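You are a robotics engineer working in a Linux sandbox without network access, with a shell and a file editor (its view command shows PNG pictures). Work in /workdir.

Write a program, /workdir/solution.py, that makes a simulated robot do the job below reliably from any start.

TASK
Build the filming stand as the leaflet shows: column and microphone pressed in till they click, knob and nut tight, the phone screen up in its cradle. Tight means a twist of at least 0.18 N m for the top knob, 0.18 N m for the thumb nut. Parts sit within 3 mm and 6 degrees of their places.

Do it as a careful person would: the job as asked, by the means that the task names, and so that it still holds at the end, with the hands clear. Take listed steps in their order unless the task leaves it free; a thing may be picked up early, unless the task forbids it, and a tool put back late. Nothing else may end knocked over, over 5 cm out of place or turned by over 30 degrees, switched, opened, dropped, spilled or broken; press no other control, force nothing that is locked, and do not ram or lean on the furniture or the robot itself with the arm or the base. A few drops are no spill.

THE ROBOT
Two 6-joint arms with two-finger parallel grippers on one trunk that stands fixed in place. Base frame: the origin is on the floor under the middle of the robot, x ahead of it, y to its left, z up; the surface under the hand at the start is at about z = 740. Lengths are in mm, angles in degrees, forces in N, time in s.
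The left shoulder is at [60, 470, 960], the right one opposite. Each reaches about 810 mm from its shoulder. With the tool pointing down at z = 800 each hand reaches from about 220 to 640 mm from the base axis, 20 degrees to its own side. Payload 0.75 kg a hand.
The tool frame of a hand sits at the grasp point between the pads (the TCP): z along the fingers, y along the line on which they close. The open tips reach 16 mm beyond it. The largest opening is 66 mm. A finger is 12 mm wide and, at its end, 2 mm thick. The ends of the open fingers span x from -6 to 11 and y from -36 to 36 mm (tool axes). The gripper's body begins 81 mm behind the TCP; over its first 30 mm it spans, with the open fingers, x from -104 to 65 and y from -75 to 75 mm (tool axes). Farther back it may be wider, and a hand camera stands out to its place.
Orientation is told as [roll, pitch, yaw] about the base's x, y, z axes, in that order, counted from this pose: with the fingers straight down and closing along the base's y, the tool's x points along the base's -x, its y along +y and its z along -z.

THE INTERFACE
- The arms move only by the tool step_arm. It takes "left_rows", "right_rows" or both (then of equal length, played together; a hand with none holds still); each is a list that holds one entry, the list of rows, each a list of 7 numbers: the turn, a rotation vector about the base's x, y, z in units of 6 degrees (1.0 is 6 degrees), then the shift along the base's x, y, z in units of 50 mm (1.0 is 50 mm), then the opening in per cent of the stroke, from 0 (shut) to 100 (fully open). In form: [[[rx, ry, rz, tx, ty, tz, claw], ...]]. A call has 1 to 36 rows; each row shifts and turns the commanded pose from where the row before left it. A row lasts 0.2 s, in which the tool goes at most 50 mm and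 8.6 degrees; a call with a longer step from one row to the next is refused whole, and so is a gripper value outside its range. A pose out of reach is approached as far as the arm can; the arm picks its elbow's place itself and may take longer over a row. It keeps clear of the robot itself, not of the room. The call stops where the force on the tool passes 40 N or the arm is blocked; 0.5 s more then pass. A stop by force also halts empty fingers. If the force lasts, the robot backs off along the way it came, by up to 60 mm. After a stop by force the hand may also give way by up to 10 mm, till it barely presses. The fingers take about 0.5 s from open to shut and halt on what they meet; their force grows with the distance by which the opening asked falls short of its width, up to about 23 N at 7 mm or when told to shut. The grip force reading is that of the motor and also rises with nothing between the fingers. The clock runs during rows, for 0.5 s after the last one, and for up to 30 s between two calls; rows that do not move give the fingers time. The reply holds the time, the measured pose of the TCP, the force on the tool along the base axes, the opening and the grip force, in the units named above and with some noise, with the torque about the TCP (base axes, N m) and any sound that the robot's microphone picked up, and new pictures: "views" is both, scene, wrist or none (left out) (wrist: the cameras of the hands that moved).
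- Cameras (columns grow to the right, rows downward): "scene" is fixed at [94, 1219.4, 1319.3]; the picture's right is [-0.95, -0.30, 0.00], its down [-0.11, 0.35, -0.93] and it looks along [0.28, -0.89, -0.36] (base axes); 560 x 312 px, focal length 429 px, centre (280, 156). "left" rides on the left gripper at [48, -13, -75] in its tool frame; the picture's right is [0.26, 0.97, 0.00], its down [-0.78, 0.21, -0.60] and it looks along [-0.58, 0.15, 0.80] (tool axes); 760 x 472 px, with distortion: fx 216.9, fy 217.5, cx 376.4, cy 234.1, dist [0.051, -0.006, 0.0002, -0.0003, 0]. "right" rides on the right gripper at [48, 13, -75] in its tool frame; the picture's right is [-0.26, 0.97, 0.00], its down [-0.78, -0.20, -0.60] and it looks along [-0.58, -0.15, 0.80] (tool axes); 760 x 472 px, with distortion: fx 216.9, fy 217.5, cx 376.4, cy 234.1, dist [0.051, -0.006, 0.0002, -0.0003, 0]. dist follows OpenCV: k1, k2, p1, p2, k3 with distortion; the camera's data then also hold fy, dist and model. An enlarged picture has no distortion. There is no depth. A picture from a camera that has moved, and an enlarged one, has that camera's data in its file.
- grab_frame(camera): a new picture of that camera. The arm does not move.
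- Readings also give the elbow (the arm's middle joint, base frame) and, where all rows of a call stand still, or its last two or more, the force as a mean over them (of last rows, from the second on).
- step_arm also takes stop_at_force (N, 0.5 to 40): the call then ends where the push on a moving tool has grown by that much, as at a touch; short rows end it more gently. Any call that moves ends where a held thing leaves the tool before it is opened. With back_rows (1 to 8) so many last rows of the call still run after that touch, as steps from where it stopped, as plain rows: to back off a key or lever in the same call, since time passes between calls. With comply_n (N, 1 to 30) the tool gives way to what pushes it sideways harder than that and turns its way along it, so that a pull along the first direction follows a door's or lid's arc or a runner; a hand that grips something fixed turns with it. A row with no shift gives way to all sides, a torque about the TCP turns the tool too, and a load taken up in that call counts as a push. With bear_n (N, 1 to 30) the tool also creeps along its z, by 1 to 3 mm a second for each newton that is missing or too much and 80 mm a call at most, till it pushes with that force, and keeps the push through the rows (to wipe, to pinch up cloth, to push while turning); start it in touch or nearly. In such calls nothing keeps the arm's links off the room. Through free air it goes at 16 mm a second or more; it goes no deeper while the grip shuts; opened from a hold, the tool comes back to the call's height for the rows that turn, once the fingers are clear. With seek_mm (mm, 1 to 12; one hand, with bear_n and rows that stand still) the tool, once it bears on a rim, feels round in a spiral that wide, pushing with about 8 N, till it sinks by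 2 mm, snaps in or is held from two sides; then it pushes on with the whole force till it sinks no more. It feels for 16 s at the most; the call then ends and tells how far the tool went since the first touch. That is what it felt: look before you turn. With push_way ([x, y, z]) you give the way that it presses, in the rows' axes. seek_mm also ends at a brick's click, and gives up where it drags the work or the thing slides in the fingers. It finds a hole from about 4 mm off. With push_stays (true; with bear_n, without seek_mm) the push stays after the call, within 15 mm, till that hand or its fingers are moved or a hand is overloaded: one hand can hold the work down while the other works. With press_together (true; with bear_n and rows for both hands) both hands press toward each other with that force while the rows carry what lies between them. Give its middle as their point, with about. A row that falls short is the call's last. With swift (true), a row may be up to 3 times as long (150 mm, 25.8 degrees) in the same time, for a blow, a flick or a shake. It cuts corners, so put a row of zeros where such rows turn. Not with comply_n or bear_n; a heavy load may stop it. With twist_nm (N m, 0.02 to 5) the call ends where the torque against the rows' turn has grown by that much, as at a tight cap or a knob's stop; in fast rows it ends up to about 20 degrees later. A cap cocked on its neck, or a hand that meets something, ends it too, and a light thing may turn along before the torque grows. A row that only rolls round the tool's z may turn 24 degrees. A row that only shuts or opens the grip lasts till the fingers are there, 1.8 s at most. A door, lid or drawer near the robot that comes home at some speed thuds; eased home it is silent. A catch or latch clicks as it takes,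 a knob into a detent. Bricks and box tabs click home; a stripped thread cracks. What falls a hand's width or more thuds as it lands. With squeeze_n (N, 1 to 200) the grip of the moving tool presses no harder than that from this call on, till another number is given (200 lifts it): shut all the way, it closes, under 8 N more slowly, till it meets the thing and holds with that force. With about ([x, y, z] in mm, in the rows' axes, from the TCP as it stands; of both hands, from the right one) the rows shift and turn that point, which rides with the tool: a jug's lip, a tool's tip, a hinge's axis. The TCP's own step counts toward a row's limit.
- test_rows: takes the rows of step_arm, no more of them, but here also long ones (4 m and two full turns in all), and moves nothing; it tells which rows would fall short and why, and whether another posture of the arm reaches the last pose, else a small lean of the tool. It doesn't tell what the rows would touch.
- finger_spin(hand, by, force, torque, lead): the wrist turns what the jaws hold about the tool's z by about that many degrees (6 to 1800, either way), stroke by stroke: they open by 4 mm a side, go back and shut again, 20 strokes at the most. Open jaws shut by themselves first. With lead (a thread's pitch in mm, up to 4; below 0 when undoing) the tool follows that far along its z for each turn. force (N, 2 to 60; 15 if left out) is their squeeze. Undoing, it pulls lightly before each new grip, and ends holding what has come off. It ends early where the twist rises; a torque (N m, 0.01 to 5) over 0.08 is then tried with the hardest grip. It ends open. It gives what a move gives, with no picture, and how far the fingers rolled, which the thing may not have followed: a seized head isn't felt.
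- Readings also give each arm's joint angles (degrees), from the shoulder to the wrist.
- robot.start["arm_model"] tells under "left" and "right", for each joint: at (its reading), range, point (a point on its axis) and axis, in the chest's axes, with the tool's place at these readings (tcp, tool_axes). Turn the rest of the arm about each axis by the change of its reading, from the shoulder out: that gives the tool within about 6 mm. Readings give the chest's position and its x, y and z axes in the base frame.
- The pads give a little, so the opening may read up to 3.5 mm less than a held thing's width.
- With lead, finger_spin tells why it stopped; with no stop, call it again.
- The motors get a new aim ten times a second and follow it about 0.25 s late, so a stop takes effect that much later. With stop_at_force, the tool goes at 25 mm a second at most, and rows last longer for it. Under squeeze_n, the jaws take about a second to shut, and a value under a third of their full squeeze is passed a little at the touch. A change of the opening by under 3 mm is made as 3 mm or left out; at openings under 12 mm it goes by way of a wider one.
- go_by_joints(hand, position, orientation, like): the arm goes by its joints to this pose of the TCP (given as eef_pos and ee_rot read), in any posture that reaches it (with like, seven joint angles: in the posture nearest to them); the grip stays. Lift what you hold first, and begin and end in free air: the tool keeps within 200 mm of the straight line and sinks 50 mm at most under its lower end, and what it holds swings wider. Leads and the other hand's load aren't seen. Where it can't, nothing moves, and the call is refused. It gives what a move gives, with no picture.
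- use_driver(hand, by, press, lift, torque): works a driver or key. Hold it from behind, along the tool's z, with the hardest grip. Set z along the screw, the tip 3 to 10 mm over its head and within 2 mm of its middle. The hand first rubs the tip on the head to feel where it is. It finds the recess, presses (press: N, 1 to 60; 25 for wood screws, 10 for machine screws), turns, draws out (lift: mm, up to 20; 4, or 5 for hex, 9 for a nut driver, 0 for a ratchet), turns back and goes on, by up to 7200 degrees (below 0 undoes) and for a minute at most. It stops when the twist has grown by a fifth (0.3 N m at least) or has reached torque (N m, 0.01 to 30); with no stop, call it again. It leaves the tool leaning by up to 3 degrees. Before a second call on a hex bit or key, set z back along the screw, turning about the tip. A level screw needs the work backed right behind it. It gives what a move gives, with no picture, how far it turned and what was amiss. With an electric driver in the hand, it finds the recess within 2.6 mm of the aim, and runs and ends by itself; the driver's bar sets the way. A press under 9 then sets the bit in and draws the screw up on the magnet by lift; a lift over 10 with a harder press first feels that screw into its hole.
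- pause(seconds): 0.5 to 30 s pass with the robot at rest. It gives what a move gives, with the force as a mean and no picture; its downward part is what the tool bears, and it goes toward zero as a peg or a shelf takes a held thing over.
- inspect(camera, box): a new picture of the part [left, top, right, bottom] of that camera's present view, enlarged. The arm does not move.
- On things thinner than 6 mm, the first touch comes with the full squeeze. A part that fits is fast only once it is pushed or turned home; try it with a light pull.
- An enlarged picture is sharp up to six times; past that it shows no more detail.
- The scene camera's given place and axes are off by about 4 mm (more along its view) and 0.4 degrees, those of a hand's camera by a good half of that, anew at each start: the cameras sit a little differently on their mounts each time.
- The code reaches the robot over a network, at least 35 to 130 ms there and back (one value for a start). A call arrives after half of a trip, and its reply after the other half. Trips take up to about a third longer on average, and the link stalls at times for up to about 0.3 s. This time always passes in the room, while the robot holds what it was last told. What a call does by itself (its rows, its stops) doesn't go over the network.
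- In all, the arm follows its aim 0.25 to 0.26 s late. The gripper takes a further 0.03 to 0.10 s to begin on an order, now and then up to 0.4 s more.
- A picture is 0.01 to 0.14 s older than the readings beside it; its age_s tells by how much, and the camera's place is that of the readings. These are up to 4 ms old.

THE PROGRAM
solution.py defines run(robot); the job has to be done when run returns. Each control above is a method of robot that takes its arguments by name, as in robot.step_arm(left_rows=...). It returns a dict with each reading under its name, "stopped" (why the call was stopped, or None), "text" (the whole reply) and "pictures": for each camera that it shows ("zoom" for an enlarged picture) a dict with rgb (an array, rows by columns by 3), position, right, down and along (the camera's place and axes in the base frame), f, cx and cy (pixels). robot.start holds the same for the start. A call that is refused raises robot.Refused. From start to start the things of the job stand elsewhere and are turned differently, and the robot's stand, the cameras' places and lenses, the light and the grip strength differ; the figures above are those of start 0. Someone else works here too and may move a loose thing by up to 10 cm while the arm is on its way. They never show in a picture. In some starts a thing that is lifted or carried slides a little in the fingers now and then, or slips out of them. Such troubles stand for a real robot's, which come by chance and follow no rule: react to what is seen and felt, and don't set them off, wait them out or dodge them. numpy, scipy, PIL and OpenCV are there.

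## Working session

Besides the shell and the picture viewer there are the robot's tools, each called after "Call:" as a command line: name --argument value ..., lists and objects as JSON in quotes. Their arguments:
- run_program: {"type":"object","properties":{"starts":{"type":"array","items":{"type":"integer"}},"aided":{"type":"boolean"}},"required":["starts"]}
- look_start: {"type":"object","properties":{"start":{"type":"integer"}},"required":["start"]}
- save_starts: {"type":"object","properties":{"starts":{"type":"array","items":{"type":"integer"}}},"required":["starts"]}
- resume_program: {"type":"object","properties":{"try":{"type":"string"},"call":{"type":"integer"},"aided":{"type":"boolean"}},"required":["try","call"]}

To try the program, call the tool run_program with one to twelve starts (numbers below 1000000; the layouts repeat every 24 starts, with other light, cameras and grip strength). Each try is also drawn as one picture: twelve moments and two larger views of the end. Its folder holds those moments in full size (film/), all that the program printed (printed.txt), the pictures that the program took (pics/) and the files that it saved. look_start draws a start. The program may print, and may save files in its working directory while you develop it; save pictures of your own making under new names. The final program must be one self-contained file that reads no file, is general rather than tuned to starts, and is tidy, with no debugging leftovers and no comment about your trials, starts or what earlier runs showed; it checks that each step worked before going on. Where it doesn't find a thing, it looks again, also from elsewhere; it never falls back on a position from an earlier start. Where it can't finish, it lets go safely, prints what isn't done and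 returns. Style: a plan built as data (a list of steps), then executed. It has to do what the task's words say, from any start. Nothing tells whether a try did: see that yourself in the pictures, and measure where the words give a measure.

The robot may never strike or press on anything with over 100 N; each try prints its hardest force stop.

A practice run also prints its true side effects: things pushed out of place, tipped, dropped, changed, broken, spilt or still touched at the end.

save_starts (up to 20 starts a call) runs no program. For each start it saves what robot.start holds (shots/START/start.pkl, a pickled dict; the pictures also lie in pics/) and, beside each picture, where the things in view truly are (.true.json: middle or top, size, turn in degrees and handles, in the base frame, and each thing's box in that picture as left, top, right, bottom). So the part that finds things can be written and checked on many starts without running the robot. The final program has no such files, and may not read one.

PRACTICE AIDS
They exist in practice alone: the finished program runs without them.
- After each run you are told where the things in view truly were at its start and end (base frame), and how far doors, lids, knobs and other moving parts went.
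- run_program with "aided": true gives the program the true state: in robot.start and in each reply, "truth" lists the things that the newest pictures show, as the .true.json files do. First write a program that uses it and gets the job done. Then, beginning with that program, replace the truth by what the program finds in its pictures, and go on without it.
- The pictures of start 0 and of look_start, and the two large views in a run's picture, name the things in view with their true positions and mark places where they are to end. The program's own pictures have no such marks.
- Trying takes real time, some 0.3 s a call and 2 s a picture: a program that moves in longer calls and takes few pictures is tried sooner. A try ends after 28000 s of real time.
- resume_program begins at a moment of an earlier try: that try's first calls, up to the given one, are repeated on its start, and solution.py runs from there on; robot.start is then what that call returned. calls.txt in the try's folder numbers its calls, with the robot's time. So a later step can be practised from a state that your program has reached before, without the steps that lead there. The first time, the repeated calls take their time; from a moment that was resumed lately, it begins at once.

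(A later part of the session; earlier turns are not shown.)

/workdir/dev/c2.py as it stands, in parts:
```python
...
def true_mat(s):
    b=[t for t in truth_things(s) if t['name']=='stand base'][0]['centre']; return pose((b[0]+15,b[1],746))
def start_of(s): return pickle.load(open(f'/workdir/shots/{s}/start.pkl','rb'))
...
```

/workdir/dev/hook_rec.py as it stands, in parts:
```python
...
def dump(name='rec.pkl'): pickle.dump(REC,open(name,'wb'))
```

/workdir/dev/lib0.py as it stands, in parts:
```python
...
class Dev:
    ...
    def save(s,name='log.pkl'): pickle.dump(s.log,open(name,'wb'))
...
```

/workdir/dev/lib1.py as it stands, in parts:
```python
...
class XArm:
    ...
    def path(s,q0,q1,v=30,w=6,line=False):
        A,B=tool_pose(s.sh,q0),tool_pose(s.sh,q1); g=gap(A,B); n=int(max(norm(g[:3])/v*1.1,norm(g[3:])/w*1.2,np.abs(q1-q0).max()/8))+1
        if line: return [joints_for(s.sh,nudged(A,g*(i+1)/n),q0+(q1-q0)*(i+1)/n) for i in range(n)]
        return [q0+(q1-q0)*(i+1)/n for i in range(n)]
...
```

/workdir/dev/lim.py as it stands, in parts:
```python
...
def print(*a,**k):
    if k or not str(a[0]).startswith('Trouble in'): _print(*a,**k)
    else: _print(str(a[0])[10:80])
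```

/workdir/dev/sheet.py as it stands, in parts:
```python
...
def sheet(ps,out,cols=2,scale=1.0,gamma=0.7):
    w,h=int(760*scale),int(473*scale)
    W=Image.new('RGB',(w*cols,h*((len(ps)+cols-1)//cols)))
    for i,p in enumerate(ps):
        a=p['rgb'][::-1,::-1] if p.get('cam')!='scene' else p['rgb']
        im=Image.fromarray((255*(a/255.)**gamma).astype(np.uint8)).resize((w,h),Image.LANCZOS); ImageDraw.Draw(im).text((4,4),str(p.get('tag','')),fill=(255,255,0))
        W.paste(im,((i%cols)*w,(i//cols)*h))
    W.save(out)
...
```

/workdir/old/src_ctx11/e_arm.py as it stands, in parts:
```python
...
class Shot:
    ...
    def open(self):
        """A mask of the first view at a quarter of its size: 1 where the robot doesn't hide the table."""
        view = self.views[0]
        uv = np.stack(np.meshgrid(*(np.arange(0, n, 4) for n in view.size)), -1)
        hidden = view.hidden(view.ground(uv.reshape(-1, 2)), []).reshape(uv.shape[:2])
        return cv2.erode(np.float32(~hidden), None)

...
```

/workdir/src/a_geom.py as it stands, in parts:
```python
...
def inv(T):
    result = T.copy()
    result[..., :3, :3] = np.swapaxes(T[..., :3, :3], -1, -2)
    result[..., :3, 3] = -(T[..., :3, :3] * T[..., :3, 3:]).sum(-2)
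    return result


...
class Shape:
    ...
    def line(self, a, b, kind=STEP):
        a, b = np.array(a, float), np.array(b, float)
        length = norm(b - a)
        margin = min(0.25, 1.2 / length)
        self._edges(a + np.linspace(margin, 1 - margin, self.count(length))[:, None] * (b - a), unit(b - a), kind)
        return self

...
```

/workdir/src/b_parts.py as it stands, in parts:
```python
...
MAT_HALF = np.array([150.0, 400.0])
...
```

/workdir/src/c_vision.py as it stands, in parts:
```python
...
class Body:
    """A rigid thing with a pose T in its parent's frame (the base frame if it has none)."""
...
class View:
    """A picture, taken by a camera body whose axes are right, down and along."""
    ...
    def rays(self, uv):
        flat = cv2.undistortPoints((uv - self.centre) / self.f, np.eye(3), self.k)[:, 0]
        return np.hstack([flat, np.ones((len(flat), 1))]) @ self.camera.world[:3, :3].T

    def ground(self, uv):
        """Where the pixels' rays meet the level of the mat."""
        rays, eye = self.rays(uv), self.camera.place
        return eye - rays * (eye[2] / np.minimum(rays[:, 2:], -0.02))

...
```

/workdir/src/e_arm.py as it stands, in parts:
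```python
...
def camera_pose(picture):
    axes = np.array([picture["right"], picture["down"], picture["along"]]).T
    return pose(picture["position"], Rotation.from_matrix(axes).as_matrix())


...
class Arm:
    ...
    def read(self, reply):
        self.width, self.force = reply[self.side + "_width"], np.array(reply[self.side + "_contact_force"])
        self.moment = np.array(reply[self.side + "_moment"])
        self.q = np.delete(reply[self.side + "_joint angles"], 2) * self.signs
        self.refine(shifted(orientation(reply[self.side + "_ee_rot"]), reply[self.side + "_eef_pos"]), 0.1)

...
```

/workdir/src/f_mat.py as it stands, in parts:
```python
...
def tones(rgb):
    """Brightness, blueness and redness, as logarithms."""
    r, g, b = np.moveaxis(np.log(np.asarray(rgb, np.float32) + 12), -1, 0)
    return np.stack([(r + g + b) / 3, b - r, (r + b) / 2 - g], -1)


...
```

```bash
cd /workdir && cat src/h_search.py && grep -n "blue_and_wood\|mat_in\|calibrate_on_mat\|align_with_mat" src/*.py
```

```text
# ---------------------------------------------------------------------------
# Finding parts
# ---------------------------------------------------------------------------
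# Each paint's tones against those of the mat: means, then standard deviations
PAINTS = {
    "mat": ((-0.1, 0.0, 0.0), (0.4, 0.08, 0.03)), "wood": ((-0.1, -0.68, -0.03), (0.4, 0.15, 0.035)),
    "pale": ((0.15, -0.3, 0.02), (0.22, 0.08, 0.03)), "dark": ((-0.75, -0.23, 0.04), (0.33, 0.11, 0.03)),
    "orange": ((-0.25, -1.15, 0.03), (0.3, 0.3, 0.06)), "brass": ((-0.25, -0.95, -0.2), (0.3, 0.28, 0.07)),
    "red": ((-0.55, -1.0, 0.4), (0.35, 0.35, 0.16)),
}


def paints_in(view, uv):
    """The chance of each paint at these pixels."""
    if view.paints is None:
        tone, blue = tones(cv2.GaussianBlur(view.rgb, (0, 0), 0.8)), blue_and_wood(view)[0]
        tone -= np.median(tone[blue], 0) if blue.sum() > 2000 else np.float32((5.2, 0.32, -0.02))
        odds = np.stack([(1 + (((tone - np.float32(mean)) / np.float32(spread)) ** 2).sum(-1) / 8) ** -5.5
                         for mean, spread in PAINTS.values()], -1)
        view.paints = np.uint8(255 * odds / (odds.sum(-1, keepdims=True) + 0.003) + 0.5)
    return view.sample(view.paints, uv) / np.float32(255)


def paint_at(kind, points):
    layers = KINDS[kind][0]
    return np.array([list(PAINTS).index(name) for name in layers])[np.searchsorted(list(layers.values()), points[:, 2])]


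def ground_at(points, base=None):
    """The height of what a thing would rest on there."""
    height = np.interp((np.abs(points[..., :2]) - MAT_HALF).max(-1), (0, 25), (0, TABLE_LEVEL))
    if base is None:
        return height
    return np.where(np.abs((points[..., :2] - base.place[:2]) @ base.world[:2, :2]).max(-1) < 84, 11.7, height)


def resting(kind, tilts):
    """The pose in which a part so tilted lies on level ground with its middle over the origin."""
    T, shape = spin(0, tilts[0]) @ spin(1, tilts[1]), SHAPES[kind]
    return shifted(T, -np.append(apply(T, shape.middle)[:2], apply(T, shape.hull)[:, 2].min()))


def leaning(body):
    """Poses in which the body would lean over the mat's edge, if it lies on that."""
    middle = apply(body.world, body.shape.middle)
    beyond = np.abs(middle[:2]) - MAT_HALF
    if abs(beyond.max()) > body.shape.radius + 3 or body.shape.radius > 50:
        return []
    outward = np.sign(middle) * (X, Y)[beyond.argmax()]
    return [pose(middle - Z, turn(np.cross(Z, outward) * angle)) @ pose(-middle) @ body.world for angle in (12, 25, 40)]


def paint_share(body, views, hiders):
    """How well the body's paints agree with the views."""
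    skin, agreement = apply(body.world, body.shape.skin), [[0.0]]
    for view in views:
        shown = view.inside(view.project(skin)) & ~view.hidden(skin, [body] + hiders)
        if shown.any():
            chances = paints_in(view, view.project(skin[shown])[None])[0]
            agreement.append(chances[np.arange(len(chances)), paint_at(body.name, body.shape.skin[shown])])
    return float(np.concatenate(agreement).mean())


def merit_of(score):
    """How well a fit went, from 0 to 1, by the share and the number of its points that found an edge."""
    share, count = score
    return share * count / (count + 15)


def thinned(count, most):
    return np.linspace(0, count - 1, min(count, most)).astype(int)


class Search:
    """Finds parts in shots: first on plans of the edges and paints that the views agree on, then by a fit."""
    CELL, LAYER = 2.5, 4.0

    def __init__(self, shots, known):
        self.shots, self.known, self.layers = shots, known, {}
        self.base = next((body for body in known if body.name == "base"), None)
        self.grid = np.stack(np.meshgrid(np.arange(-230, 320, self.CELL), np.arange(-600, 600, self.CELL),
                                         indexing="ij"), -1)
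        self.ground = ground_at(self.grid, self.base)

    def layer(self, index):
        """At a height over the ground: the edges' direction (its angle doubled), then the chance of each paint."""
        if index not in self.layers:
            points = np.dstack([self.grid, self.ground + index * self.LAYER])
            total, weights = 0, 0.02
            for shot in self.shots:
                view, ray = shot.views[0], shot.camera.place - points
                uv, square = view.project(points), (ray ** 2).sum(-1)
                weight = np.minimum(300 * ray[..., 2].clip(0) / square, 1) ** 3 * view.inside(uv)
                weight = weight.astype(np.float32) * view.sample(shot.unhidden, uv / 4)
                plan = view.sample(view.level(1), uv)
                gx, gy = (cv2.Sobel(plan, -1, *order) / 4 for order in ((0, 1), (1, 0)))
                xx, yy, xy = (gx * gx).mean(-1), (gy * gy).mean(-1), (gx * gy).mean(-1)
                edges = np.dstack([xx - yy, 2 * xy]) / (xx + yy + 0.1 ** 2)[..., None]
                total = total + weight[..., None] * np.dstack([edges, paints_in(view, uv)])
                weights = weights + weight
            self.layers[index] = np.moveaxis(total / weights[..., None], -1, 0).astype(np.float32, order="C")
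        return self.layers[index]

    def guesses(self, kind, T, count):
        """The likeliest poses for a part that rests like T, with their scores."""
        shape, back = SHAPES[kind], inv(T)
        eyes = apply(back, circle(450, 1000, n=6))
        points, tangents, kinds = shape.outline(apply(back, 1000 * Z))
        tangents = tangents @ T[:3, :3].T
        shown = np.mean([~shape.hides(points, eye, -0.35) for eye in eyes], 0) > 0.7
        chosen = np.flatnonzero(shown & (np.abs(tangents[:, 2]) < 0.4) & (kinds == STEP))
        chosen = chosen[thinned(len(chosen), 70)]
        faces = shape.skin[np.all([~shape.hides(shape.skin, eye, -0.35) for eye in eyes], 0)]
        faces = faces[np.argsort(-cKDTree(points).query(faces)[0].clip(0, 4), kind="stable")[:len(faces) // 2]]
        faces = faces[thinned(len(faces), 20)]
        marks, paints = apply(T, np.vstack([points[chosen], faces])), paint_at(kind, faces)
        layers = [self.layer(index) for index in np.round(marks[:, 2] / self.LAYER).astype(int)]
        tinted = np.mean([layer[2 + paint] for layer, paint in zip(layers[len(chosen):], paints)], 0)
        size = int(shape.radius / self.CELL)
        cells = np.argwhere(cv2.blur(tinted, (size, size)) > 0.06)
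        flat, width = cells @ (tinted.shape[1], 1), tinted.shape[1]
        period = KINDS[kind][1] if tilt_of(T) < 5 else 360
        bearings, found = np.degrees(np.arctan2(tangents[chosen, 1], tangents[chosen, 0])), []
        for yaw in np.linspace(0, period, max(1, int(period * shape.radius / 250)), endpoint=False):
            offsets = np.round(apply(spin(2, yaw), marks)[:, :2] / self.CELL).astype(int) @ (width, 1)
            edge, tint = np.zeros((2, len(cells)), np.float32)
            for layer, offset, angle in zip(layers, offsets, np.radians(2 * (bearings + yaw))):
                for channel, factor in enumerate((np.cos(angle), np.sin(angle))):
                    edge -= np.float32(factor) * layer[channel].take(flat + offset, mode="clip")
            for layer, offset, paint in zip(layers[len(chosen):], offsets[len(chosen):], paints):
                tint += layer[2 + paint].take(flat + offset, mode="clip")
            score = (edge / len(chosen)).clip(0) * (0.15 + tint / len(faces))
            found += [(score[i], *cells[i], yaw) for i in np.argsort(-score)[:150]]
        kept = []
        for score, i, j, yaw in sorted(found, reverse=True):
            if all(np.hypot(i - a, j - b) > 4 or abs(wrap(yaw - c, period or 1)) > 25 for _, a, b, c in kept):
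                kept.append((score, i, j, yaw))
                if len(kept) == count:
                    break
        return [(score, shifted(spin(2, yaw), (*self.grid[i, j], self.ground[i, j])) @ T) for score, i, j, yaw in kept]

    def leaflet(self):
        """The leaflet. It stands on the edge, as long as its foot, that has wood before it and paper behind it."""
        across, wood = self.layer(0)[[0, 2 + list(PAINTS).index("wood")]]
        spots = np.stack(np.meshgrid(np.arange(165, 300, 2), np.arange(-150, 250, 10), [0]), -1).reshape(-1, 3)
        poses = shifted(spin(2, np.arange(-15, 15.5)), spots[:, None]).reshape(-1, 4, 4)

        def along_foot(plan, x):
            points = apply(poses, x * X + np.outer(np.linspace(-200, 200, 21), Y))[..., :2]
            cells = ((points - self.grid[0, 0]) / self.CELL).round().astype(int)
            return plan[cells[..., 0].clip(0, len(plan) - 1), cells[..., 1]].mean(1)

        scores = along_foot(across, 0) + along_foot(wood, -10) - along_foot(wood, 10)
        bodies = [Body("leaflet", SHAPES["leaflet"], poses[scores.argmax()] @ pose(y * Y)) for y in range(-32, 33, 8)]
        views, doubt = [shot.views[0] for shot in self.shots], (4, 8, 0.1, 0.1, 0.3, 1)
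        return max(bodies, key=lambda body: fit(views, [body], {body: doubt}, [], (12, 6, 3, 2))[body])

    def overlaps(self, body):
        core = body.shape.middle + 0.7 * (body.shape.skin - body.shape.middle)
        points = apply(body.world, core)
        return any((other.shape.distance(apply(inv(other.world), points), 1) < -1).mean() > 0.25
                   for other in self.known if not other.name.endswith("rest"))

    def rate(self, body):
        """Fits the body to the nearest shots; returns its merit there."""
        middle = apply(body.world, body.shape.middle)
        shots = [shot for shot in self.shots if shot.sees(middle, self.known)]
        shots = sorted(shots, key=lambda shot: norm(shot.camera.place - middle))[:5]
        views = [shot.views[int(shot.views[1].inside(shot.views[1].project(middle), 15))] for shot in shots]
        score = fit(views, [body], {body: (4, 4, 3, 4, 4, 4)}, self.known, (6, 4, 2, 1))[body]
        return merit_of(score) * min(1, paint_share(body, views, self.known) / 0.3)

    def find(self, kind, hints=()):
        """The thing of this kind that shows best, or None. hints: poses in which it may well be."""
        usual, *others = [resting(kind, tilts) for tilts in KINDS[kind][2]]
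        hints = [*hints, *(body.world @ pose(4 * Z) for body in self.known if body.name == kind + " rest")]
        rated = []

        def best_of(poses, count):
            bodies = [body for body in (Body(kind, SHAPES[kind], T) for T in poses) if not self.overlaps(body)]
            rated.extend((self.rate(body), body) for body in bodies[:count])
            return max(rated, key=lambda entry: entry[0], default=(0, None))

        for rests in ([usual] + [shifted(usual, 11.4 * Z)] * (kind == "phone"), others):
            guesses = sorted((guess for T in rests for guess in self.guesses(kind, T, 12)), key=lambda guess: -guess[0])
            merit, body = best_of(hints + [T for _, T in guesses], 4 + len(hints))
            if body and merit < 0.7:
                merit, body = best_of(leaning(body), 9)
            if merit > 0.55:
                break
        return body if merit > 0.4 else None
src/f_mat.py:13:def blue_and_wood(view):
src/f_mat.py:21:def align_with_mat(views, slopes, spread):
src/f_mat.py:28:        blue, wood = (mask[uv[:, 1], uv[:, 0]] for mask in blue_and_wood(view))
src/f_mat.py:49:def mat_in(picture):
src/f_mat.py:54:    blue = view.sample(blue_and_wood(view)[0].astype(np.float32), uv)
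src/f_mat.py:59:    step, share = align_with_mat([view], [np.eye(6)], np.diag([30, 40, 2, 0.15, 0.15, 0.15]) ** 2 + 9 * lever @ lever.T)
src/f_mat.py:64:def calibrate_on_mat(arm, shots):
src/f_mat.py:68:    arm.errors = arm.errors + align_with_mat([shot.views[0] for shot in shots],
src/h_search.py:16:        tone, blue = tones(cv2.GaussianBlur(view.rgb, (0, 0), 0.8)), blue_and_wood(view)[0]
src/j_scout.py:50:        room, mat = self.room, mat_in(self.robot.start["pictures"]["scene"])
src/j_scout.py:54:            mat = mat_in(self.robot.grab_frame(camera="scene")["pictures"]["scene"])
src/j_scout.py:65:                if calibrate_on_mat(arm, own) >= 3:
```

```bash
cd /workdir && sed -n 1,140p src/j_scout.py; cat dev/c2.py | head -60; ls shots | tr '\n' ' '; ls runs | tail -40 | tr '\n' ' '; df -h /workdir | tail -1
```

```text
# ---------------------------------------------------------------------------
# Looking
# ---------------------------------------------------------------------------
PARKED = np.array([-8.0, -20.0, 105.0, 0.0, 90.0, 0.0])
# Where the right hand looks over its half of the table from: x, y, azimuth and tilt (the left one's are mirrored),
# and how these change from one round of looking to the next
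LOOKOUTS = [(-120, -260, 0, 12), (-20, -400, 75, 15), (30, -300, 140, 0), (-40, -140, -70, 5), (-150, -150, 35, 25)]
DETOURS = [(0, 0, 0, 0), (30, -90, -35, 5), (-50, 70, 40, 10)]
HAND_DOUBT, SEAT_DOUBT = (1.5, 1.5, 1.5, 0.25, 0.25, 0.25), (0.3, 0.3, 0.5, 0.4, 0.4, 0.8)
BASE_DOUBT, GRIP_DOUBT = (1.5, 1.5, 0.1, 0.03, 0.03, 0.6), (2, 0.6, 2, 1.5, 3, 1.5)
LOOSE_DOUBT = (3, 3, 1, 1, 1, 3)
GOOD_FIT, FAIR_FIT = 0.68, 0.52


class Scout:
    """Keeps the room's picture of the world true."""

    def __init__(self, robot, room):
        self.robot, self.room, self.seats = robot, room, {}

    def park(self, arm):
        if np.abs(arm.q - PARKED).max() > 3:
            self.room.travel(arm, PARKED)

    def shoot(self, arm):
        whole = arm.picture()
        return Shot(arm, [whole, arm.picture(whole.ground(np.array([(190, 10), (570, 250)])))])

    def sweep(self, arm, detour):
        """Shots of the arm's half of the table from all its lookouts."""
        shots = []
        for x, y, azimuth, tilt in np.add(LOOKOUTS, detour):
            T = shifted(aimed(azimuth * arm.sign, tilt), (x, y * arm.sign, 280))
            inward = unit((arm.root[:3, 3] - T[:3, 3]) * (1, 1, 0))
            q = arm.joints(shifted(T, np.outer(np.arange(0, 300, 10), inward)))
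            q[:, 4:] = q[:, 4:].clip(JOINT_LOW[4:] + 5, JOINT_HIGH[4:] - 5)
            movers = arm.movers(np.nan_to_num(q), Arm.STROKE, arm.load)
            room = clearance(movers, self.room.obstacles() + arm.other.bodies, 30)
            costs = strain(q) + np.arange(len(q)) + crowding(room, 15, 30, 5)
            if np.isfinite(costs.min()):
                with suppress(Trouble):
                    self.room.travel(arm, q[costs.argmin()])
                    shots.append(self.shoot(arm))
                self.room.check_load(arm)
        self.park(arm)
        return shots

    def survey(self):
        """Finds the mat, calibrates the arms on it and finds the things."""
        room, mat = self.room, mat_in(self.robot.start["pictures"]["scene"])
        if mat is None:
            for arm in room.arms:
                self.park(arm)
            mat = mat_in(self.robot.grab_frame(camera="scene")["pictures"]["scene"])
        if mat is None:
            raise Trouble("the mat is nowhere to be seen")
        for arm in room.arms:
            arm.told_root = inv(mat) @ arm.shoulder
            arm.calibrate()
        room.locate_stand()
        shots = []
        for arm in room.arms:
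            for detour in DETOURS:
                own = self.sweep(arm, detour)
                if calibrate_on_mat(arm, own) >= 3:
                    break
            else:
                raise Trouble(f"the {arm.side} camera doesn't show the mat clearly")
            shots += own
        room.locate_stand()
        self.take_stock(shots)

    def take_stock(self, shots=()):
        """Finds the base and all loose things afresh, looking from elsewhere as long as one is missing."""
        room, shots = self.room, list(shots)
        for detour in DETOURS:
            if any(detour) or not shots:
                shots += [shot for arm in room.arms for shot in self.sweep(arm, detour)]
            if not self.seek(shots):
                break
        if not room.built:
            raise Trouble("the base is nowhere to be seen")

    def seek(self, shots):
        """Finds the things in these shots; returns how many are missing."""
        room, missing = self.room, 0
        search = Search(shots, [])
        things = [search.leaflet()]
        base = search.find("base", [body.T for body in room.built[:1]])
        if base is None:
            return len(KINDS)
        room.built = room.built or [base]
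        room.built[0].T = pose(base.place * (1, 1, 0), spin(2, yaw_of(base.T)))
        things += room.built
        search, held = Search(shots, things), [arm.held for arm in room.arms if arm.held]
        for kind in KINDS:
            wanted = max(1, sum(step.part == kind and step.action == "fit" for step in PLAN))
            for _ in range(wanted - sum(body.name == kind for body in things + held)):
                body = search.find(kind, [body.world for body in room.loose(kind) if body not in held])
                things += [body] * bool(body)
                missing += not body
        room.things = things + held
        return missing

    def match(self, views, part, doubt, starts):
        """Fits a part to the views from each of these poses, the likeliest first; returns whether it was found."""
        before, rated = part.T, []
        for start in starts:
            part.T = start
            score = fit(views, [part], {part: doubt}, self.room.things, (5, 3, 1.5, 1))[part]
            strayed = norm(apply(part.T, part.shape.middle) - apply(start, part.shape.middle))
            rated.append((merit_of(score) - 0.07 * bool(rated) - 0.02 * max(strayed - 5, 0), part.T))
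            if rated[-1][0] > GOOD_FIT:
                break
        merit, T = max(rated, key=lambda entry: entry[0])
        part.T = T if merit > FAIR_FIT else before
        return merit > FAIR_FIT

    def look_at(self, arm, part):
        """Measures a standing part afresh; returns whether it is still about where it was."""
        view = arm.picture(apply(part.world, part.shape.hull * 1.15))
        found = self.match([view], part, LOOSE_DOUBT, [part.T, *shifted(part.T, circle(7, 0, n=6))])
        if found and part.name in TWO_FACED:
            self.tell_ends_apart(view, part)
        return found

    def tell_ends_apart(self, view, part):
        """Takes a part to lie that way round in which more of its edges show clearly and fewer are missing."""
        def evidence(T):
            part.T = T
            traces = traces_of([view], [part], self.room.things, 1)
            return sum(np.where(trace.matched(0.06), 2, -1).sum() for trace in traces)

        believed, part.T = part.T, part.T @ pose(2 * TWO_FACED[part.name] * Z, spin(0, 180))
        fit([view], [part], {part: LOOSE_DOUBT}, self.room.things)
        note("ENDS", part.name, tilt_of(believed), [evidence(T) for T in (believed, part.T)])
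        part.T = max((believed, part.T), key=evidence)

    def look_at_load(self, arm):
        """Measures how a part lies in the fingers, where it may have slid or swung; returns whether it was found."""
import sys,pickle,json,time,glob,os
for f in sorted(glob.glob('/workdir/src/*.py')): exec(compile(open(f).read(),f,'exec'))
from PIL import Image
def overlay(view,bodies,hiders,S=1,gamma=.7,flip=True):
    im=cv2.resize((255*(view.rgb/255.)**gamma).astype(np.uint8),None,fx=S,fy=S,interpolation=cv2.INTER_CUBIC)
    for t in traces_of([view],bodies,hiders,1):
        uv=t.misses()[1]
        for q,m in zip(uv,t.matched()): cv2.circle(im,(int(((q[0]+.5)*S-.5)*16),int(((q[1]+.5)*S-.5)*16)),14,(0,255,0) if m else (255,0,0),-1,cv2.LINE_AA,4)
    return np.ascontiguousarray(im[::-1,::-1]) if flip else im
def tile(ims,cols,out='/workdir/dev/sheet.png',scale=1):
    h,w=max(i.shape[0] for i in ims),max(i.shape[1] for i in ims)
    W=np.zeros((h*((len(ims)+cols-1)//cols),w*cols,3),np.uint8)
    for i,im in enumerate(ims): W[(i//cols)*h:(i//cols)*h+im.shape[0],(i%cols)*w:(i%cols)*w+im.shape[1]]=im
    if scale!=1: W=cv2.resize(W,None,fx=scale,fy=scale,interpolation=cv2.INTER_AREA)
    Image.fromarray(W).save(out)
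NAMES={'stand base':'base','square column':'column','microphone':'microphone','short spacer':'short spacer','long spacer':'long spacer','lamp yoke':'yoke','camera boom':'boom','thick washer':'washer','counterweight':'weight','top knob':'knob','thumb nut':'nut','spot lamp':'lamp','phone cradle':'cradle','phone':'phone'}
CENTRE={'base':(0,0,21),'column':(0,0,109),'microphone':(0,0,37),'short spacer':(0,0,27.5),'long spacer':(0,0,37.5),'yoke':(-29,0,8),'boom':(-20,0,28),'washer':(0,0,4.5),'weight':(0,0,6),'knob':(0,0,12),'nut':(0,0,8),'lamp':(0,0,23),'cradle':(0,0,7.5),'phone':(0,0,4.5)}
def truth_things(s):
    seen={}
    for c in ('scene','left','right'):
        for t in json.load(open(f'/workdir/shots/{s}/pics/000_{c}.true.json'))['things']: seen[(t['name'],tuple(t['centre']))]=t
    return list(seen.values())
def true_mat(s):
    b=[t for t in truth_things(s) if t['name']=='stand base'][0]['centre']; return pose((b[0]+15,b[1],746))
def start_of(s): return pickle.load(open(f'/workdir/shots/{s}/start.pkl','rb'))
np.set_printoptions(precision=2,suppress=True,linewidth=200)
class FakeRobot:
    class Refused(Exception): pass
    def __init__(s,start): s.start=start
def run_dir(s,n=None):
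    return sorted(d for d in glob.glob(f'/workdir/runs/*_start{s}') if os.path.exists(d+'/rec.pkl') and (n is None or int(os.path.basename(d)[:3]) in np.atleast_1d(n)))[-1]
def view_of(r,camera):
    return View(dict(rgb=r['rgb'],f=r['f'][0],fy=r['f'][1],cx=r['centre'][0],cy=r['centre'][1],dist=r['k']),camera)
0 1 10 11 12 13 2 240 241 244 3 300 301 302 303 304 305 306 307 308 309 310 311 312 313 314 315 316 317 318 319 320 321 322 323 324 325 326 327 328 329 330 331 332 333 334 335 336 337 338 339 4 401 5 6 7 8 9 999989 032_start20 032_start21 032_start22 036_start23 036_start312 036_start316 036_start321 036_start323 036_start324 036_start325 036_start330 036_start333 036_start334 036_start339 036_start999989 037_start340 037_start341 037_start342 037_start343 037_start344 037_start346 037_start347 037_start348 037_start349 037_start353 037_start354 037_start358 038_start360 038_start361 038_start362 038_start363 038_start369 038_start374 039_start399 039_start400 039_start401 039_start402 039_start403 039_start404 039_start405 /dev/vda        252G   15G   68G  18% /
```

Call:
save_starts --starts '[500000,500001,500002,500003,500004,500005,500006,500007,500008,500009,500010,500011,500012,500013,500014,500015,500016,500017,500018,500019]'

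```text
shots/500000: start.pkl, pics/000_scene.true.json, pics/000_right.true.json, pics/000_left.true.json
shots/500001: start.pkl, pics/000_scene.true.json, pics/000_right.true.json, pics/000_left.true.json
shots/500002: start.pkl, pics/000_scene.true.json, pics/000_right.true.json, pics/000_left.true.json
shots/500003: start.pkl, pics/000_scene.true.json, pics/000_right.true.json, pics/000_left.true.json
shots/500004: start.pkl, pics/000_scene.true.json, pics/000_right.true.json, pics/000_left.true.json
shots/500005: start.pkl, pics/000_scene.true.json, pics/000_right.true.json, pics/000_left.true.json
shots/500006: start.pkl, pics/000_scene.true.json, pics/000_right.true.json, pics/000_left.true.json
shots/500007: start.pkl, pics/000_scene.true.json, pics/000_right.true.json, pics/000_left.true.json
shots/500008: start.pkl, pics/000_scene.true.json, pics/000_right.true.json, pics/000_left.true.json
shots/500009: start.pkl, pics/000_scene.true.json, pics/000_right.true.json, pics/000_left.true.json
shots/500010: start.pkl, pics/000_scene.true.json, pics/000_right.true.json, pics/000_left.true.json
shots/500011: start.pkl, pics/000_scene.true.json, pics/000_right.true.json, pics/000_left.true.json
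shots/500012: start.pkl, pics/000_scene.true.json, pics/000_right.true.json, pics/000_left.true.json
shots/500013: start.pkl, pics/000_scene.true.json, pics/000_right.true.json, pics/000_left.true.json
shots/500014: start.pkl, pics/000_scene.true.json, pics/000_right.true.json, pics/000_left.true.json
shots/500015: start.pkl, pics/000_scene.true.json, pics/000_right.true.json, pics/000_left.true.json
shots/500016: start.pkl, pics/000_scene.true.json, pics/000_right.true.json, pics/000_left.true.json
shots/500017: start.pkl, pics/000_scene.true.json, pics/000_right.true.json, pics/000_left.true.json
shots/500018: start.pkl, pics/000_scene.true.json, pics/000_right.true.json, pics/000_left.true.json
shots/500019: start.pkl, pics/000_scene.true.json, pics/000_right.true.json, pics/000_left.true.json
```

Call:
save_starts --starts '[500020,500021,500022,500023,500024,500025,500026,500027,500028,500029,500030,500031,500032,500033,500034,500035,500036,500037,500038,500039]'

```text
shots/500020: start.pkl, pics/000_scene.true.json, pics/000_right.true.json, pics/000_left.true.json
shots/500021: start.pkl, pics/000_scene.true.json, pics/000_right.true.json, pics/000_left.true.json
shots/500022: start.pkl, pics/000_scene.true.json, pics/000_right.true.json, pics/000_left.true.json
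shots/500023: start.pkl, pics/000_scene.true.json, pics/000_right.true.json, pics/000_left.true.json
shots/500024: start.pkl, pics/000_scene.true.json, pics/000_right.true.json, pics/000_left.true.json
shots/500025: start.pkl, pics/000_scene.true.json, pics/000_right.true.json, pics/000_left.true.json
shots/500026: start.pkl, pics/000_scene.true.json, pics/000_right.true.json, pics/000_left.true.json
shots/500027: start.pkl, pics/000_scene.true.json, pics/000_right.true.json, pics/000_left.true.json
shots/500028: start.pkl, pics/000_scene.true.json, pics/000_right.true.json, pics/000_left.true.json
shots/500029: start.pkl, pics/000_scene.true.json, pics/000_right.true.json, pics/000_left.true.json
shots/500030: start.pkl, pics/000_scene.true.json, pics/000_right.true.json, pics/000_left.true.json
shots/500031: start.pkl, pics/000_scene.true.json, pics/000_right.true.json, pics/000_left.true.json
shots/500032: start.pkl, pics/000_scene.true.json, pics/000_right.true.json, pics/000_left.true.json
shots/500033: start.pkl, pics/000_scene.true.json, pics/000_right.true.json, pics/000_left.true.json
shots/500034: start.pkl, pics/000_scene.true.json, pics/000_right.true.json, pics/000_left.true.json
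shots/500035: start.pkl, pics/000_scene.true.json, pics/000_right.true.json, pics/000_left.true.json
shots/500036: start.pkl, pics/000_scene.true.json, pics/000_right.true.json, pics/000_left.true.json
shots/500037: start.pkl, pics/000_scene.true.json, pics/000_right.true.json, pics/000_left.true.json
shots/500038: start.pkl, pics/000_scene.true.json, pics/000_right.true.json, pics/000_left.true.json
shots/500039: start.pkl, pics/000_scene.true.json, pics/000_right.true.json, pics/000_left.true.json
```

Call:
save_starts --starts '[500040,500041,500042,500043,500044,500045,500046,500047,500048,500049,500050,500051,500052,500053,500054,500055,500056,500057,500058,500059]'

```text
shots/500040: start.pkl, pics/000_scene.true.json, pics/000_right.true.json, pics/000_left.true.json
shots/500041: start.pkl, pics/000_scene.true.json, pics/000_right.true.json, pics/000_left.true.json
shots/500042: start.pkl, pics/000_scene.true.json, pics/000_right.true.json, pics/000_left.true.json
shots/500043: start.pkl, pics/000_scene.true.json, pics/000_right.true.json, pics/000_left.true.json
shots/500044: start.pkl, pics/000_scene.true.json, pics/000_right.true.json, pics/000_left.true.json
shots/500045: start.pkl, pics/000_scene.true.json, pics/000_right.true.json, pics/000_left.true.json
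shots/500046: start.pkl, pics/000_scene.true.json, pics/000_right.true.json, pics/000_left.true.json
shots/500047: start.pkl, pics/000_scene.true.json, pics/000_right.true.json, pics/000_left.true.json
shots/500048: start.pkl, pics/000_scene.true.json, pics/000_right.true.json, pics/000_left.true.json
shots/500049: start.pkl, pics/000_scene.true.json, pics/000_right.true.json, pics/000_left.true.json
shots/500050: start.pkl, pics/000_scene.true.json, pics/000_right.true.json, pics/000_left.true.json
shots/500051: start.pkl, pics/000_scene.true.json, pics/000_right.true.json, pics/000_left.true.json
shots/500052: start.pkl, pics/000_scene.true.json, pics/000_right.true.json, pics/000_left.true.json
shots/500053: start.pkl, pics/000_scene.true.json, pics/000_right.true.json, pics/000_left.true.json
shots/500054: start.pkl, pics/000_scene.true.json, pics/000_right.true.json, pics/000_left.true.json
shots/500055: start.pkl, pics/000_scene.true.json, pics/000_right.true.json, pics/000_left.true.json
shots/500056: start.pkl, pics/000_scene.true.json, pics/000_right.true.json, pics/000_left.true.json
shots/500057: start.pkl, pics/000_scene.true.json, pics/000_right.true.json, pics/000_left.true.json
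shots/500058: start.pkl, pics/000_scene.true.json, pics/000_right.true.json, pics/000_left.true.json
shots/500059: start.pkl, pics/000_scene.true.json, pics/000_right.true.json, pics/000_left.true.json
```

```bash
cd /workdir && cat > dev/x52.py <<'E'
exec(open('/workdir/dev/c2.py').read())
rows=[]
starts=sorted(int(os.path.basename(d)) for d in glob.glob('/workdir/shots/*'))
for s in starts:
    st=start_of(s); mat=true_mat(s)
    for c in ('scene','left','right'):
        p=st['pictures'][c]; v=View(p,Body('c',None,inv(mat)@camera_pose(p)))
        uv=np.stack(np.meshgrid(*(np.arange(2,n,3) for n in v.size)),-1).reshape(-1,2)
        g=v.ground(uv); b=(np.abs(g[:,:2])-MAT_HALF).max(1); t=tones(cv2.GaussianBlur(v.rgb,(0,0),1))[uv[:,1],uv[:,0]]
        down=v.rays(uv)[:,2]<-0.1
        m=(b<-25)&down; w=(b>25)&(b<90)&down
        rows.append((s,c,*np.median(t[m],0),*np.median(t[w],0),np.median(v.rgb.max(2)[uv[m,1],uv[m,0]]),m.sum(),w.sum()))
pickle.dump(rows,open('/workdir/dev/tones.pkl','wb'))
for c in ('scene','left','right'):
    r=np.array([x[2:] for x in rows if x[1]==c]); s=np.array([x[0] for x in rows if x[1]==c])
    print(c); print(' mean',r.mean(0)); print(' sd',r.std(0)); print(' min',r.min(0)); print(' max',r.max(0))
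    o=np.argsort(r[:,1]); print(' lowest',[(s[i],r[i,1].round(2),r[i,4].round(2),r[i,6]) for i in o[:8]]); print(' highest',[(s[i],r[i,1].round(2),r[i,4].round(2),r[i,6]) for i in o[-8:]])
    print(' diff',np.percentile(r[:,1]-r[:,4],[0,5,50,95,100]))
E
python3 dev/x52.py | sed 's/np\.[a-z0-9]*//g'
```

```text
scene
 mean [   5.      0.23    0.      5.12   -0.37   -0.05  170.1  1552.25 1598.06]
 sd [  0.16   0.08   0.01   0.17   0.09   0.02  24.99 420.94 362.12]
 min [  4.38  -0.03  -0.03   4.13  -0.67  -0.09  94.   533.   547.  ]
 max [   5.28    0.43    0.03    5.35   -0.02    0.01  226.   2710.   2547.  ]
 lowest [((500055), (-0.03), (-0.54), (143.0)), ((500015), (0.01), (-0.67), (158.0)), ((303), (0.05), (-0.41), (187.0)), ((328), (0.06), (-0.43), (165.0)), ((316), (0.06), (-0.5), (158.0)), ((500035), (0.07), (-0.45), (155.0)), ((320), (0.07), (-0.45), (171.5)), ((500037), (0.08), (-0.02), (148.0))]
 highest [((335), (0.35), (-0.28), (212.0)), ((336), (0.35), (-0.29), (206.5)), ((500009), (0.35), (-0.26), (198.0)), ((500002), (0.37), (-0.27), (198.5)), ((500039), (0.38), (-0.3), (182.0)), ((300), (0.39), (-0.23), (191.0)), ((321), (0.42), (-0.29), (186.0)), ((500018), (0.43), (-0.26), (167.0))]
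 diff [0.1  0.5  0.62 0.7  0.74]
left
 mean [   4.71    0.12    0.01    5.01   -0.28   -0.01  121.47 7582.28 5202.08]
 sd [   0.25    0.12    0.01    0.17    0.08    0.01   35.6  2301.79  551.99]
 min [   3.97   -0.18   -0.02    4.58   -0.47   -0.05   43.   3517.   3754.  ]
 max [    5.17     0.4      0.05     5.5     -0.05     0.02   204.   12761.    6703.  ]
 lowest [((301), (-0.18), (-0.44), (75.0)), ((500055), (-0.12), (-0.39), (77.0)), ((326), (-0.1), (-0.43), (95.0)), ((303), (-0.08), (-0.41), (75.0)), ((500015), (-0.07), (-0.47), (78.0)), ((500016), (-0.04), (-0.3), (82.0)), ((999989), (-0.04), (-0.29), (79.0)), ((500036), (-0.04), (-0.44), (149.0))]
 highest [((324), (0.32), (-0.25), (176.0)), ((500009), (0.32), (-0.19), (159.0)), ((500001), (0.32), (-0.36), (120.0)), ((500044), (0.35), (-0.19), (185.0)), ((244), (0.38), (-0.23), (162.0)), ((500028), (0.39), (-0.24), (180.0)), ((321), (0.39), (-0.24), (149.0)), ((300), (0.4), (-0.13), (204.0))]
 diff [0.05 0.27 0.38 0.6  0.69]
right
 mean [   4.98    0.16    0.      5.01   -0.27   -0.01  161.79 7123.7  3815.14]
 sd [   0.17    0.12    0.01    0.21    0.09    0.02   29.81 1348.21  728.5 ]
 min [   4.33   -0.06   -0.03    4.4    -0.48   -0.07   69.   2199.   2016.  ]
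 max [    5.41     0.45     0.03     5.54     0.06     0.02   248.   10486.    6126.  ]
 lowest [((306), (-0.06), (-0.35), (69.0)), ((500016), (-0.05), (-0.31), (125.0)), ((500035), (-0.03), (-0.47), (143.0)), ((500055), (-0.03), (-0.35), (82.0)), ((303), (-0.03), (-0.31), (174.0)), ((500058), (-0.01), (-0.27), (102.0)), ((401), (-0.01), (-0.37), (152.0)), ((240), (0.0), (-0.2), (149.0))]
 highest [((500018), (0.34), (-0.15), (145.0)), ((241), (0.34), (-0.03), (178.0)), ((500001), (0.34), (-0.16), (194.0)), ((500056), (0.36), (-0.31), (180.0)), ((500050), (0.37), (-0.29), (188.0)), ((300), (0.37), (-0.01), (200.0)), ((321), (0.39), (-0.04), (169.0)), ((244), (0.45), (0.02), (187.0))]
 diff [0.06 0.27 0.43 0.63 0.7 ]
```

```bash
cd /workdir && grep -n "paints_in\|paint_share\|\.paints\|tones(" src/*.py; sed -n '/^class View/,/^class Trace/p' src/c_vision.py | head -150; cat > dev/x53.py <<'E'
exec(open('/workdir/dev/c2.py').read())
def load(f): return np.array(Image.open(f).convert('RGB'))
def hist(rgb):
    t=tones(cv2.GaussianBlur(rgb,(0,0),1)); k=(np.abs(t[...,2])<0.14)&(t[...,0]>3.9)
    return np.histogram(t[...,1][k],np.arange(-1.0,1.001,0.02))[0]/k.size
rows=[]
for run in sorted(glob.glob('/workdir/runs/039_*'))+sorted(glob.glob('/workdir/runs/038_*'))[:3]:
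    for side in ('right','left'):
        fs=sorted(glob.glob(f'{run}/pics/*_{side}.png'),key=lambda f:int(os.path.basename(f).split('_')[0]))[:6]
        H=np.array([hist(load(f)) for f in fs]); H=np.vstack([H,np.zeros((7-len(H),100))]); rows.append(H)
A=np.vstack(rows); im=cv2.resize(np.uint8(255*np.clip(A/0.06,0,1)**.6),None,fx=10,fy=6,interpolation=cv2.INTER_NEAREST); im=cv2.cvtColor(im,cv2.COLOR_GRAY2RGB)
for b in(-0.22,0,0.22): cv2.line(im,(int((b+1)*500),0),(int((b+1)*500),len(im)),(255,0,0))
Image.fromarray(im).save('/workdir/dev/sheet.png')
E
python3 dev/x53.py
```

```text
src/c_vision.py:48:        self.blinders, self.paints = [], None
src/f_mat.py:7:def tones(rgb):
src/f_mat.py:15:    light, blue, red = np.moveaxis(tones(cv2.GaussianBlur(view.rgb, (0, 0), 1)), -1, 0)
src/h_search.py:13:def paints_in(view, uv):
src/h_search.py:15:    if view.paints is None:
src/h_search.py:16:        tone, blue = tones(cv2.GaussianBlur(view.rgb, (0, 0), 0.8)), blue_and_wood(view)[0]
src/h_search.py:20:        view.paints = np.uint8(255 * odds / (odds.sum(-1, keepdims=True) + 0.003) + 0.5)
src/h_search.py:21:    return view.sample(view.paints, uv) / np.float32(255)
src/h_search.py:53:def paint_share(body, views, hiders):
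src/h_search.py:59:            chances = paints_in(view, view.project(skin[shown])[None])[0]
src/h_search.py:99:                total = total + weight[..., None] * np.dstack([edges, paints_in(view, uv)])
src/h_search.py:171:        return merit_of(score) * min(1, paint_share(body, views, self.known) / 0.3)
class View:
    """A picture, taken by a camera body whose axes are right, down and along."""

    def __init__(self, picture, camera):
        self.camera, self.rgb = camera, np.ascontiguousarray(picture["rgb"], np.uint8)
        self.f = np.array([picture["f"], picture.get("fy", picture["f"])], float)
        self.centre = np.array([picture["cx"], picture["cy"]], float)
        self.k = np.array(picture.get("dist", np.zeros(5)), float)
        self.size = np.array(self.rgb.shape[1::-1])
        self.blinders, self.paints = [], None

    @lru_cache(maxsize=12)
    def level(self, blur):
        return cv2.GaussianBlur(cv2.LUT(self.rgb, LOGARITHMS), (0, 0), 0.7 * blur)

    def pixels(self, local):
        """Pixels of points in the camera's frame; those far outside the field go off the picture."""
        flat = local[..., :2] / np.maximum(local[..., 2:], 1e-3)
        r2 = np.minimum((flat ** 2).sum(-1, keepdims=True), 5.0)
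        return flat * (1 + self.k[0] * r2 + self.k[1] * r2 ** 2) * self.f + self.centre

    def project(self, points):
        return self.pixels(apply(inv(self.camera.world), points))

    def rays(self, uv):
        flat = cv2.undistortPoints((uv - self.centre) / self.f, np.eye(3), self.k)[:, 0]
        return np.hstack([flat, np.ones((len(flat), 1))]) @ self.camera.world[:3, :3].T

    def ground(self, uv):
        """Where the pixels' rays meet the level of the mat."""
        rays, eye = self.rays(uv), self.camera.place
        return eye - rays * (eye[2] / np.minimum(rays[:, 2:], -0.02))

    def inside(self, uv, margin=2.0):
        return ((uv > margin) & (uv < self.size - 1 - margin)).all(-1)

    def sample(self, image, uv):
        uv = uv.astype(np.float32)
        return cv2.remap(image, uv[..., 0], uv[..., 1], cv2.INTER_LINEAR, borderMode=cv2.BORDER_REPLICATE)

    def hidden(self, points, bodies):
        return hidden_from(self.camera.place, points, bodies + self.blinders)

    def edges(self, body, hiders, spacing=4.0):
        """The body's edge points that should show: own-frame points, tangents, kinds."""
        T = body.world
        points, tangents, kinds = body.shape.outline(apply(inv(T), self.camera.place))
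        to_camera = inv(self.camera.world) @ T
        local = apply(to_camera, points)
        uv = self.pixels(local)
        pace = np.linalg.norm(self.pixels(local + 0.1 * tangents @ to_camera[:3, :3].T) - uv, axis=1) * 10
        keep = np.flatnonzero(self.inside(uv, 4) & (local[:, 2] > 15) & (pace * local[:, 2] > 0.2 * self.f[0]))
        travelled = np.floor(np.cumsum(pace[keep] * body.shape.spacing) / spacing)
        keep = keep[np.diff(travelled, prepend=-1) > 0]
        keep = keep[~self.hidden(apply(T, points[keep]), [body] + [b for b in hiders if b is not body])]
        return points[keep], tangents[keep], kinds[keep]

    def normals(self, body, points, tangents):
        to_camera = inv(self.camera.world) @ body.world
        local = apply(to_camera, points)
        uv = self.pixels(local)
        way = unit(self.pixels(local + 0.1 * tangents @ to_camera[:3, :3].T) - uv)
        return uv, np.stack([-way[:, 1], way[:, 0]], 1), local[:, 2]

    def response(self, uv, normal, kind, stride, reach):
        """How much of an edge (or a bright line) lies at each of 2 * reach + 1 strides along the normals."""
        offsets = np.arange(-reach - 2, reach + 3)[None, :, None] * stride
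        along = np.stack([normal[:, 1], -normal[:, 0]], 1)[:, None] * min(stride, 2.0)
        track = uv[:, None] + offsets * normal[:, None]
        image = self.level(2 ** int(max(0, np.round(np.log2(stride)))))
        profile = sum(self.sample(image, track + k * along) for k in (-2, -1, 0, 1, 2)) / 5
        if kind == LINE:
            grey = profile.mean(2)
            return 3 * np.maximum(np.minimum(grey[:, 2:-2] - grey[:, :-4], grey[:, 2:-2] - grey[:, 4:]), 0), profile
        change = profile[:, 3:-1] - profile[:, 1:-3]
        grey = change.mean(2, keepdims=True)
        return np.sqrt(grey[..., 0] ** 2 + 3 * ((change - grey) ** 2).mean(2)), profile


class Trace:
```

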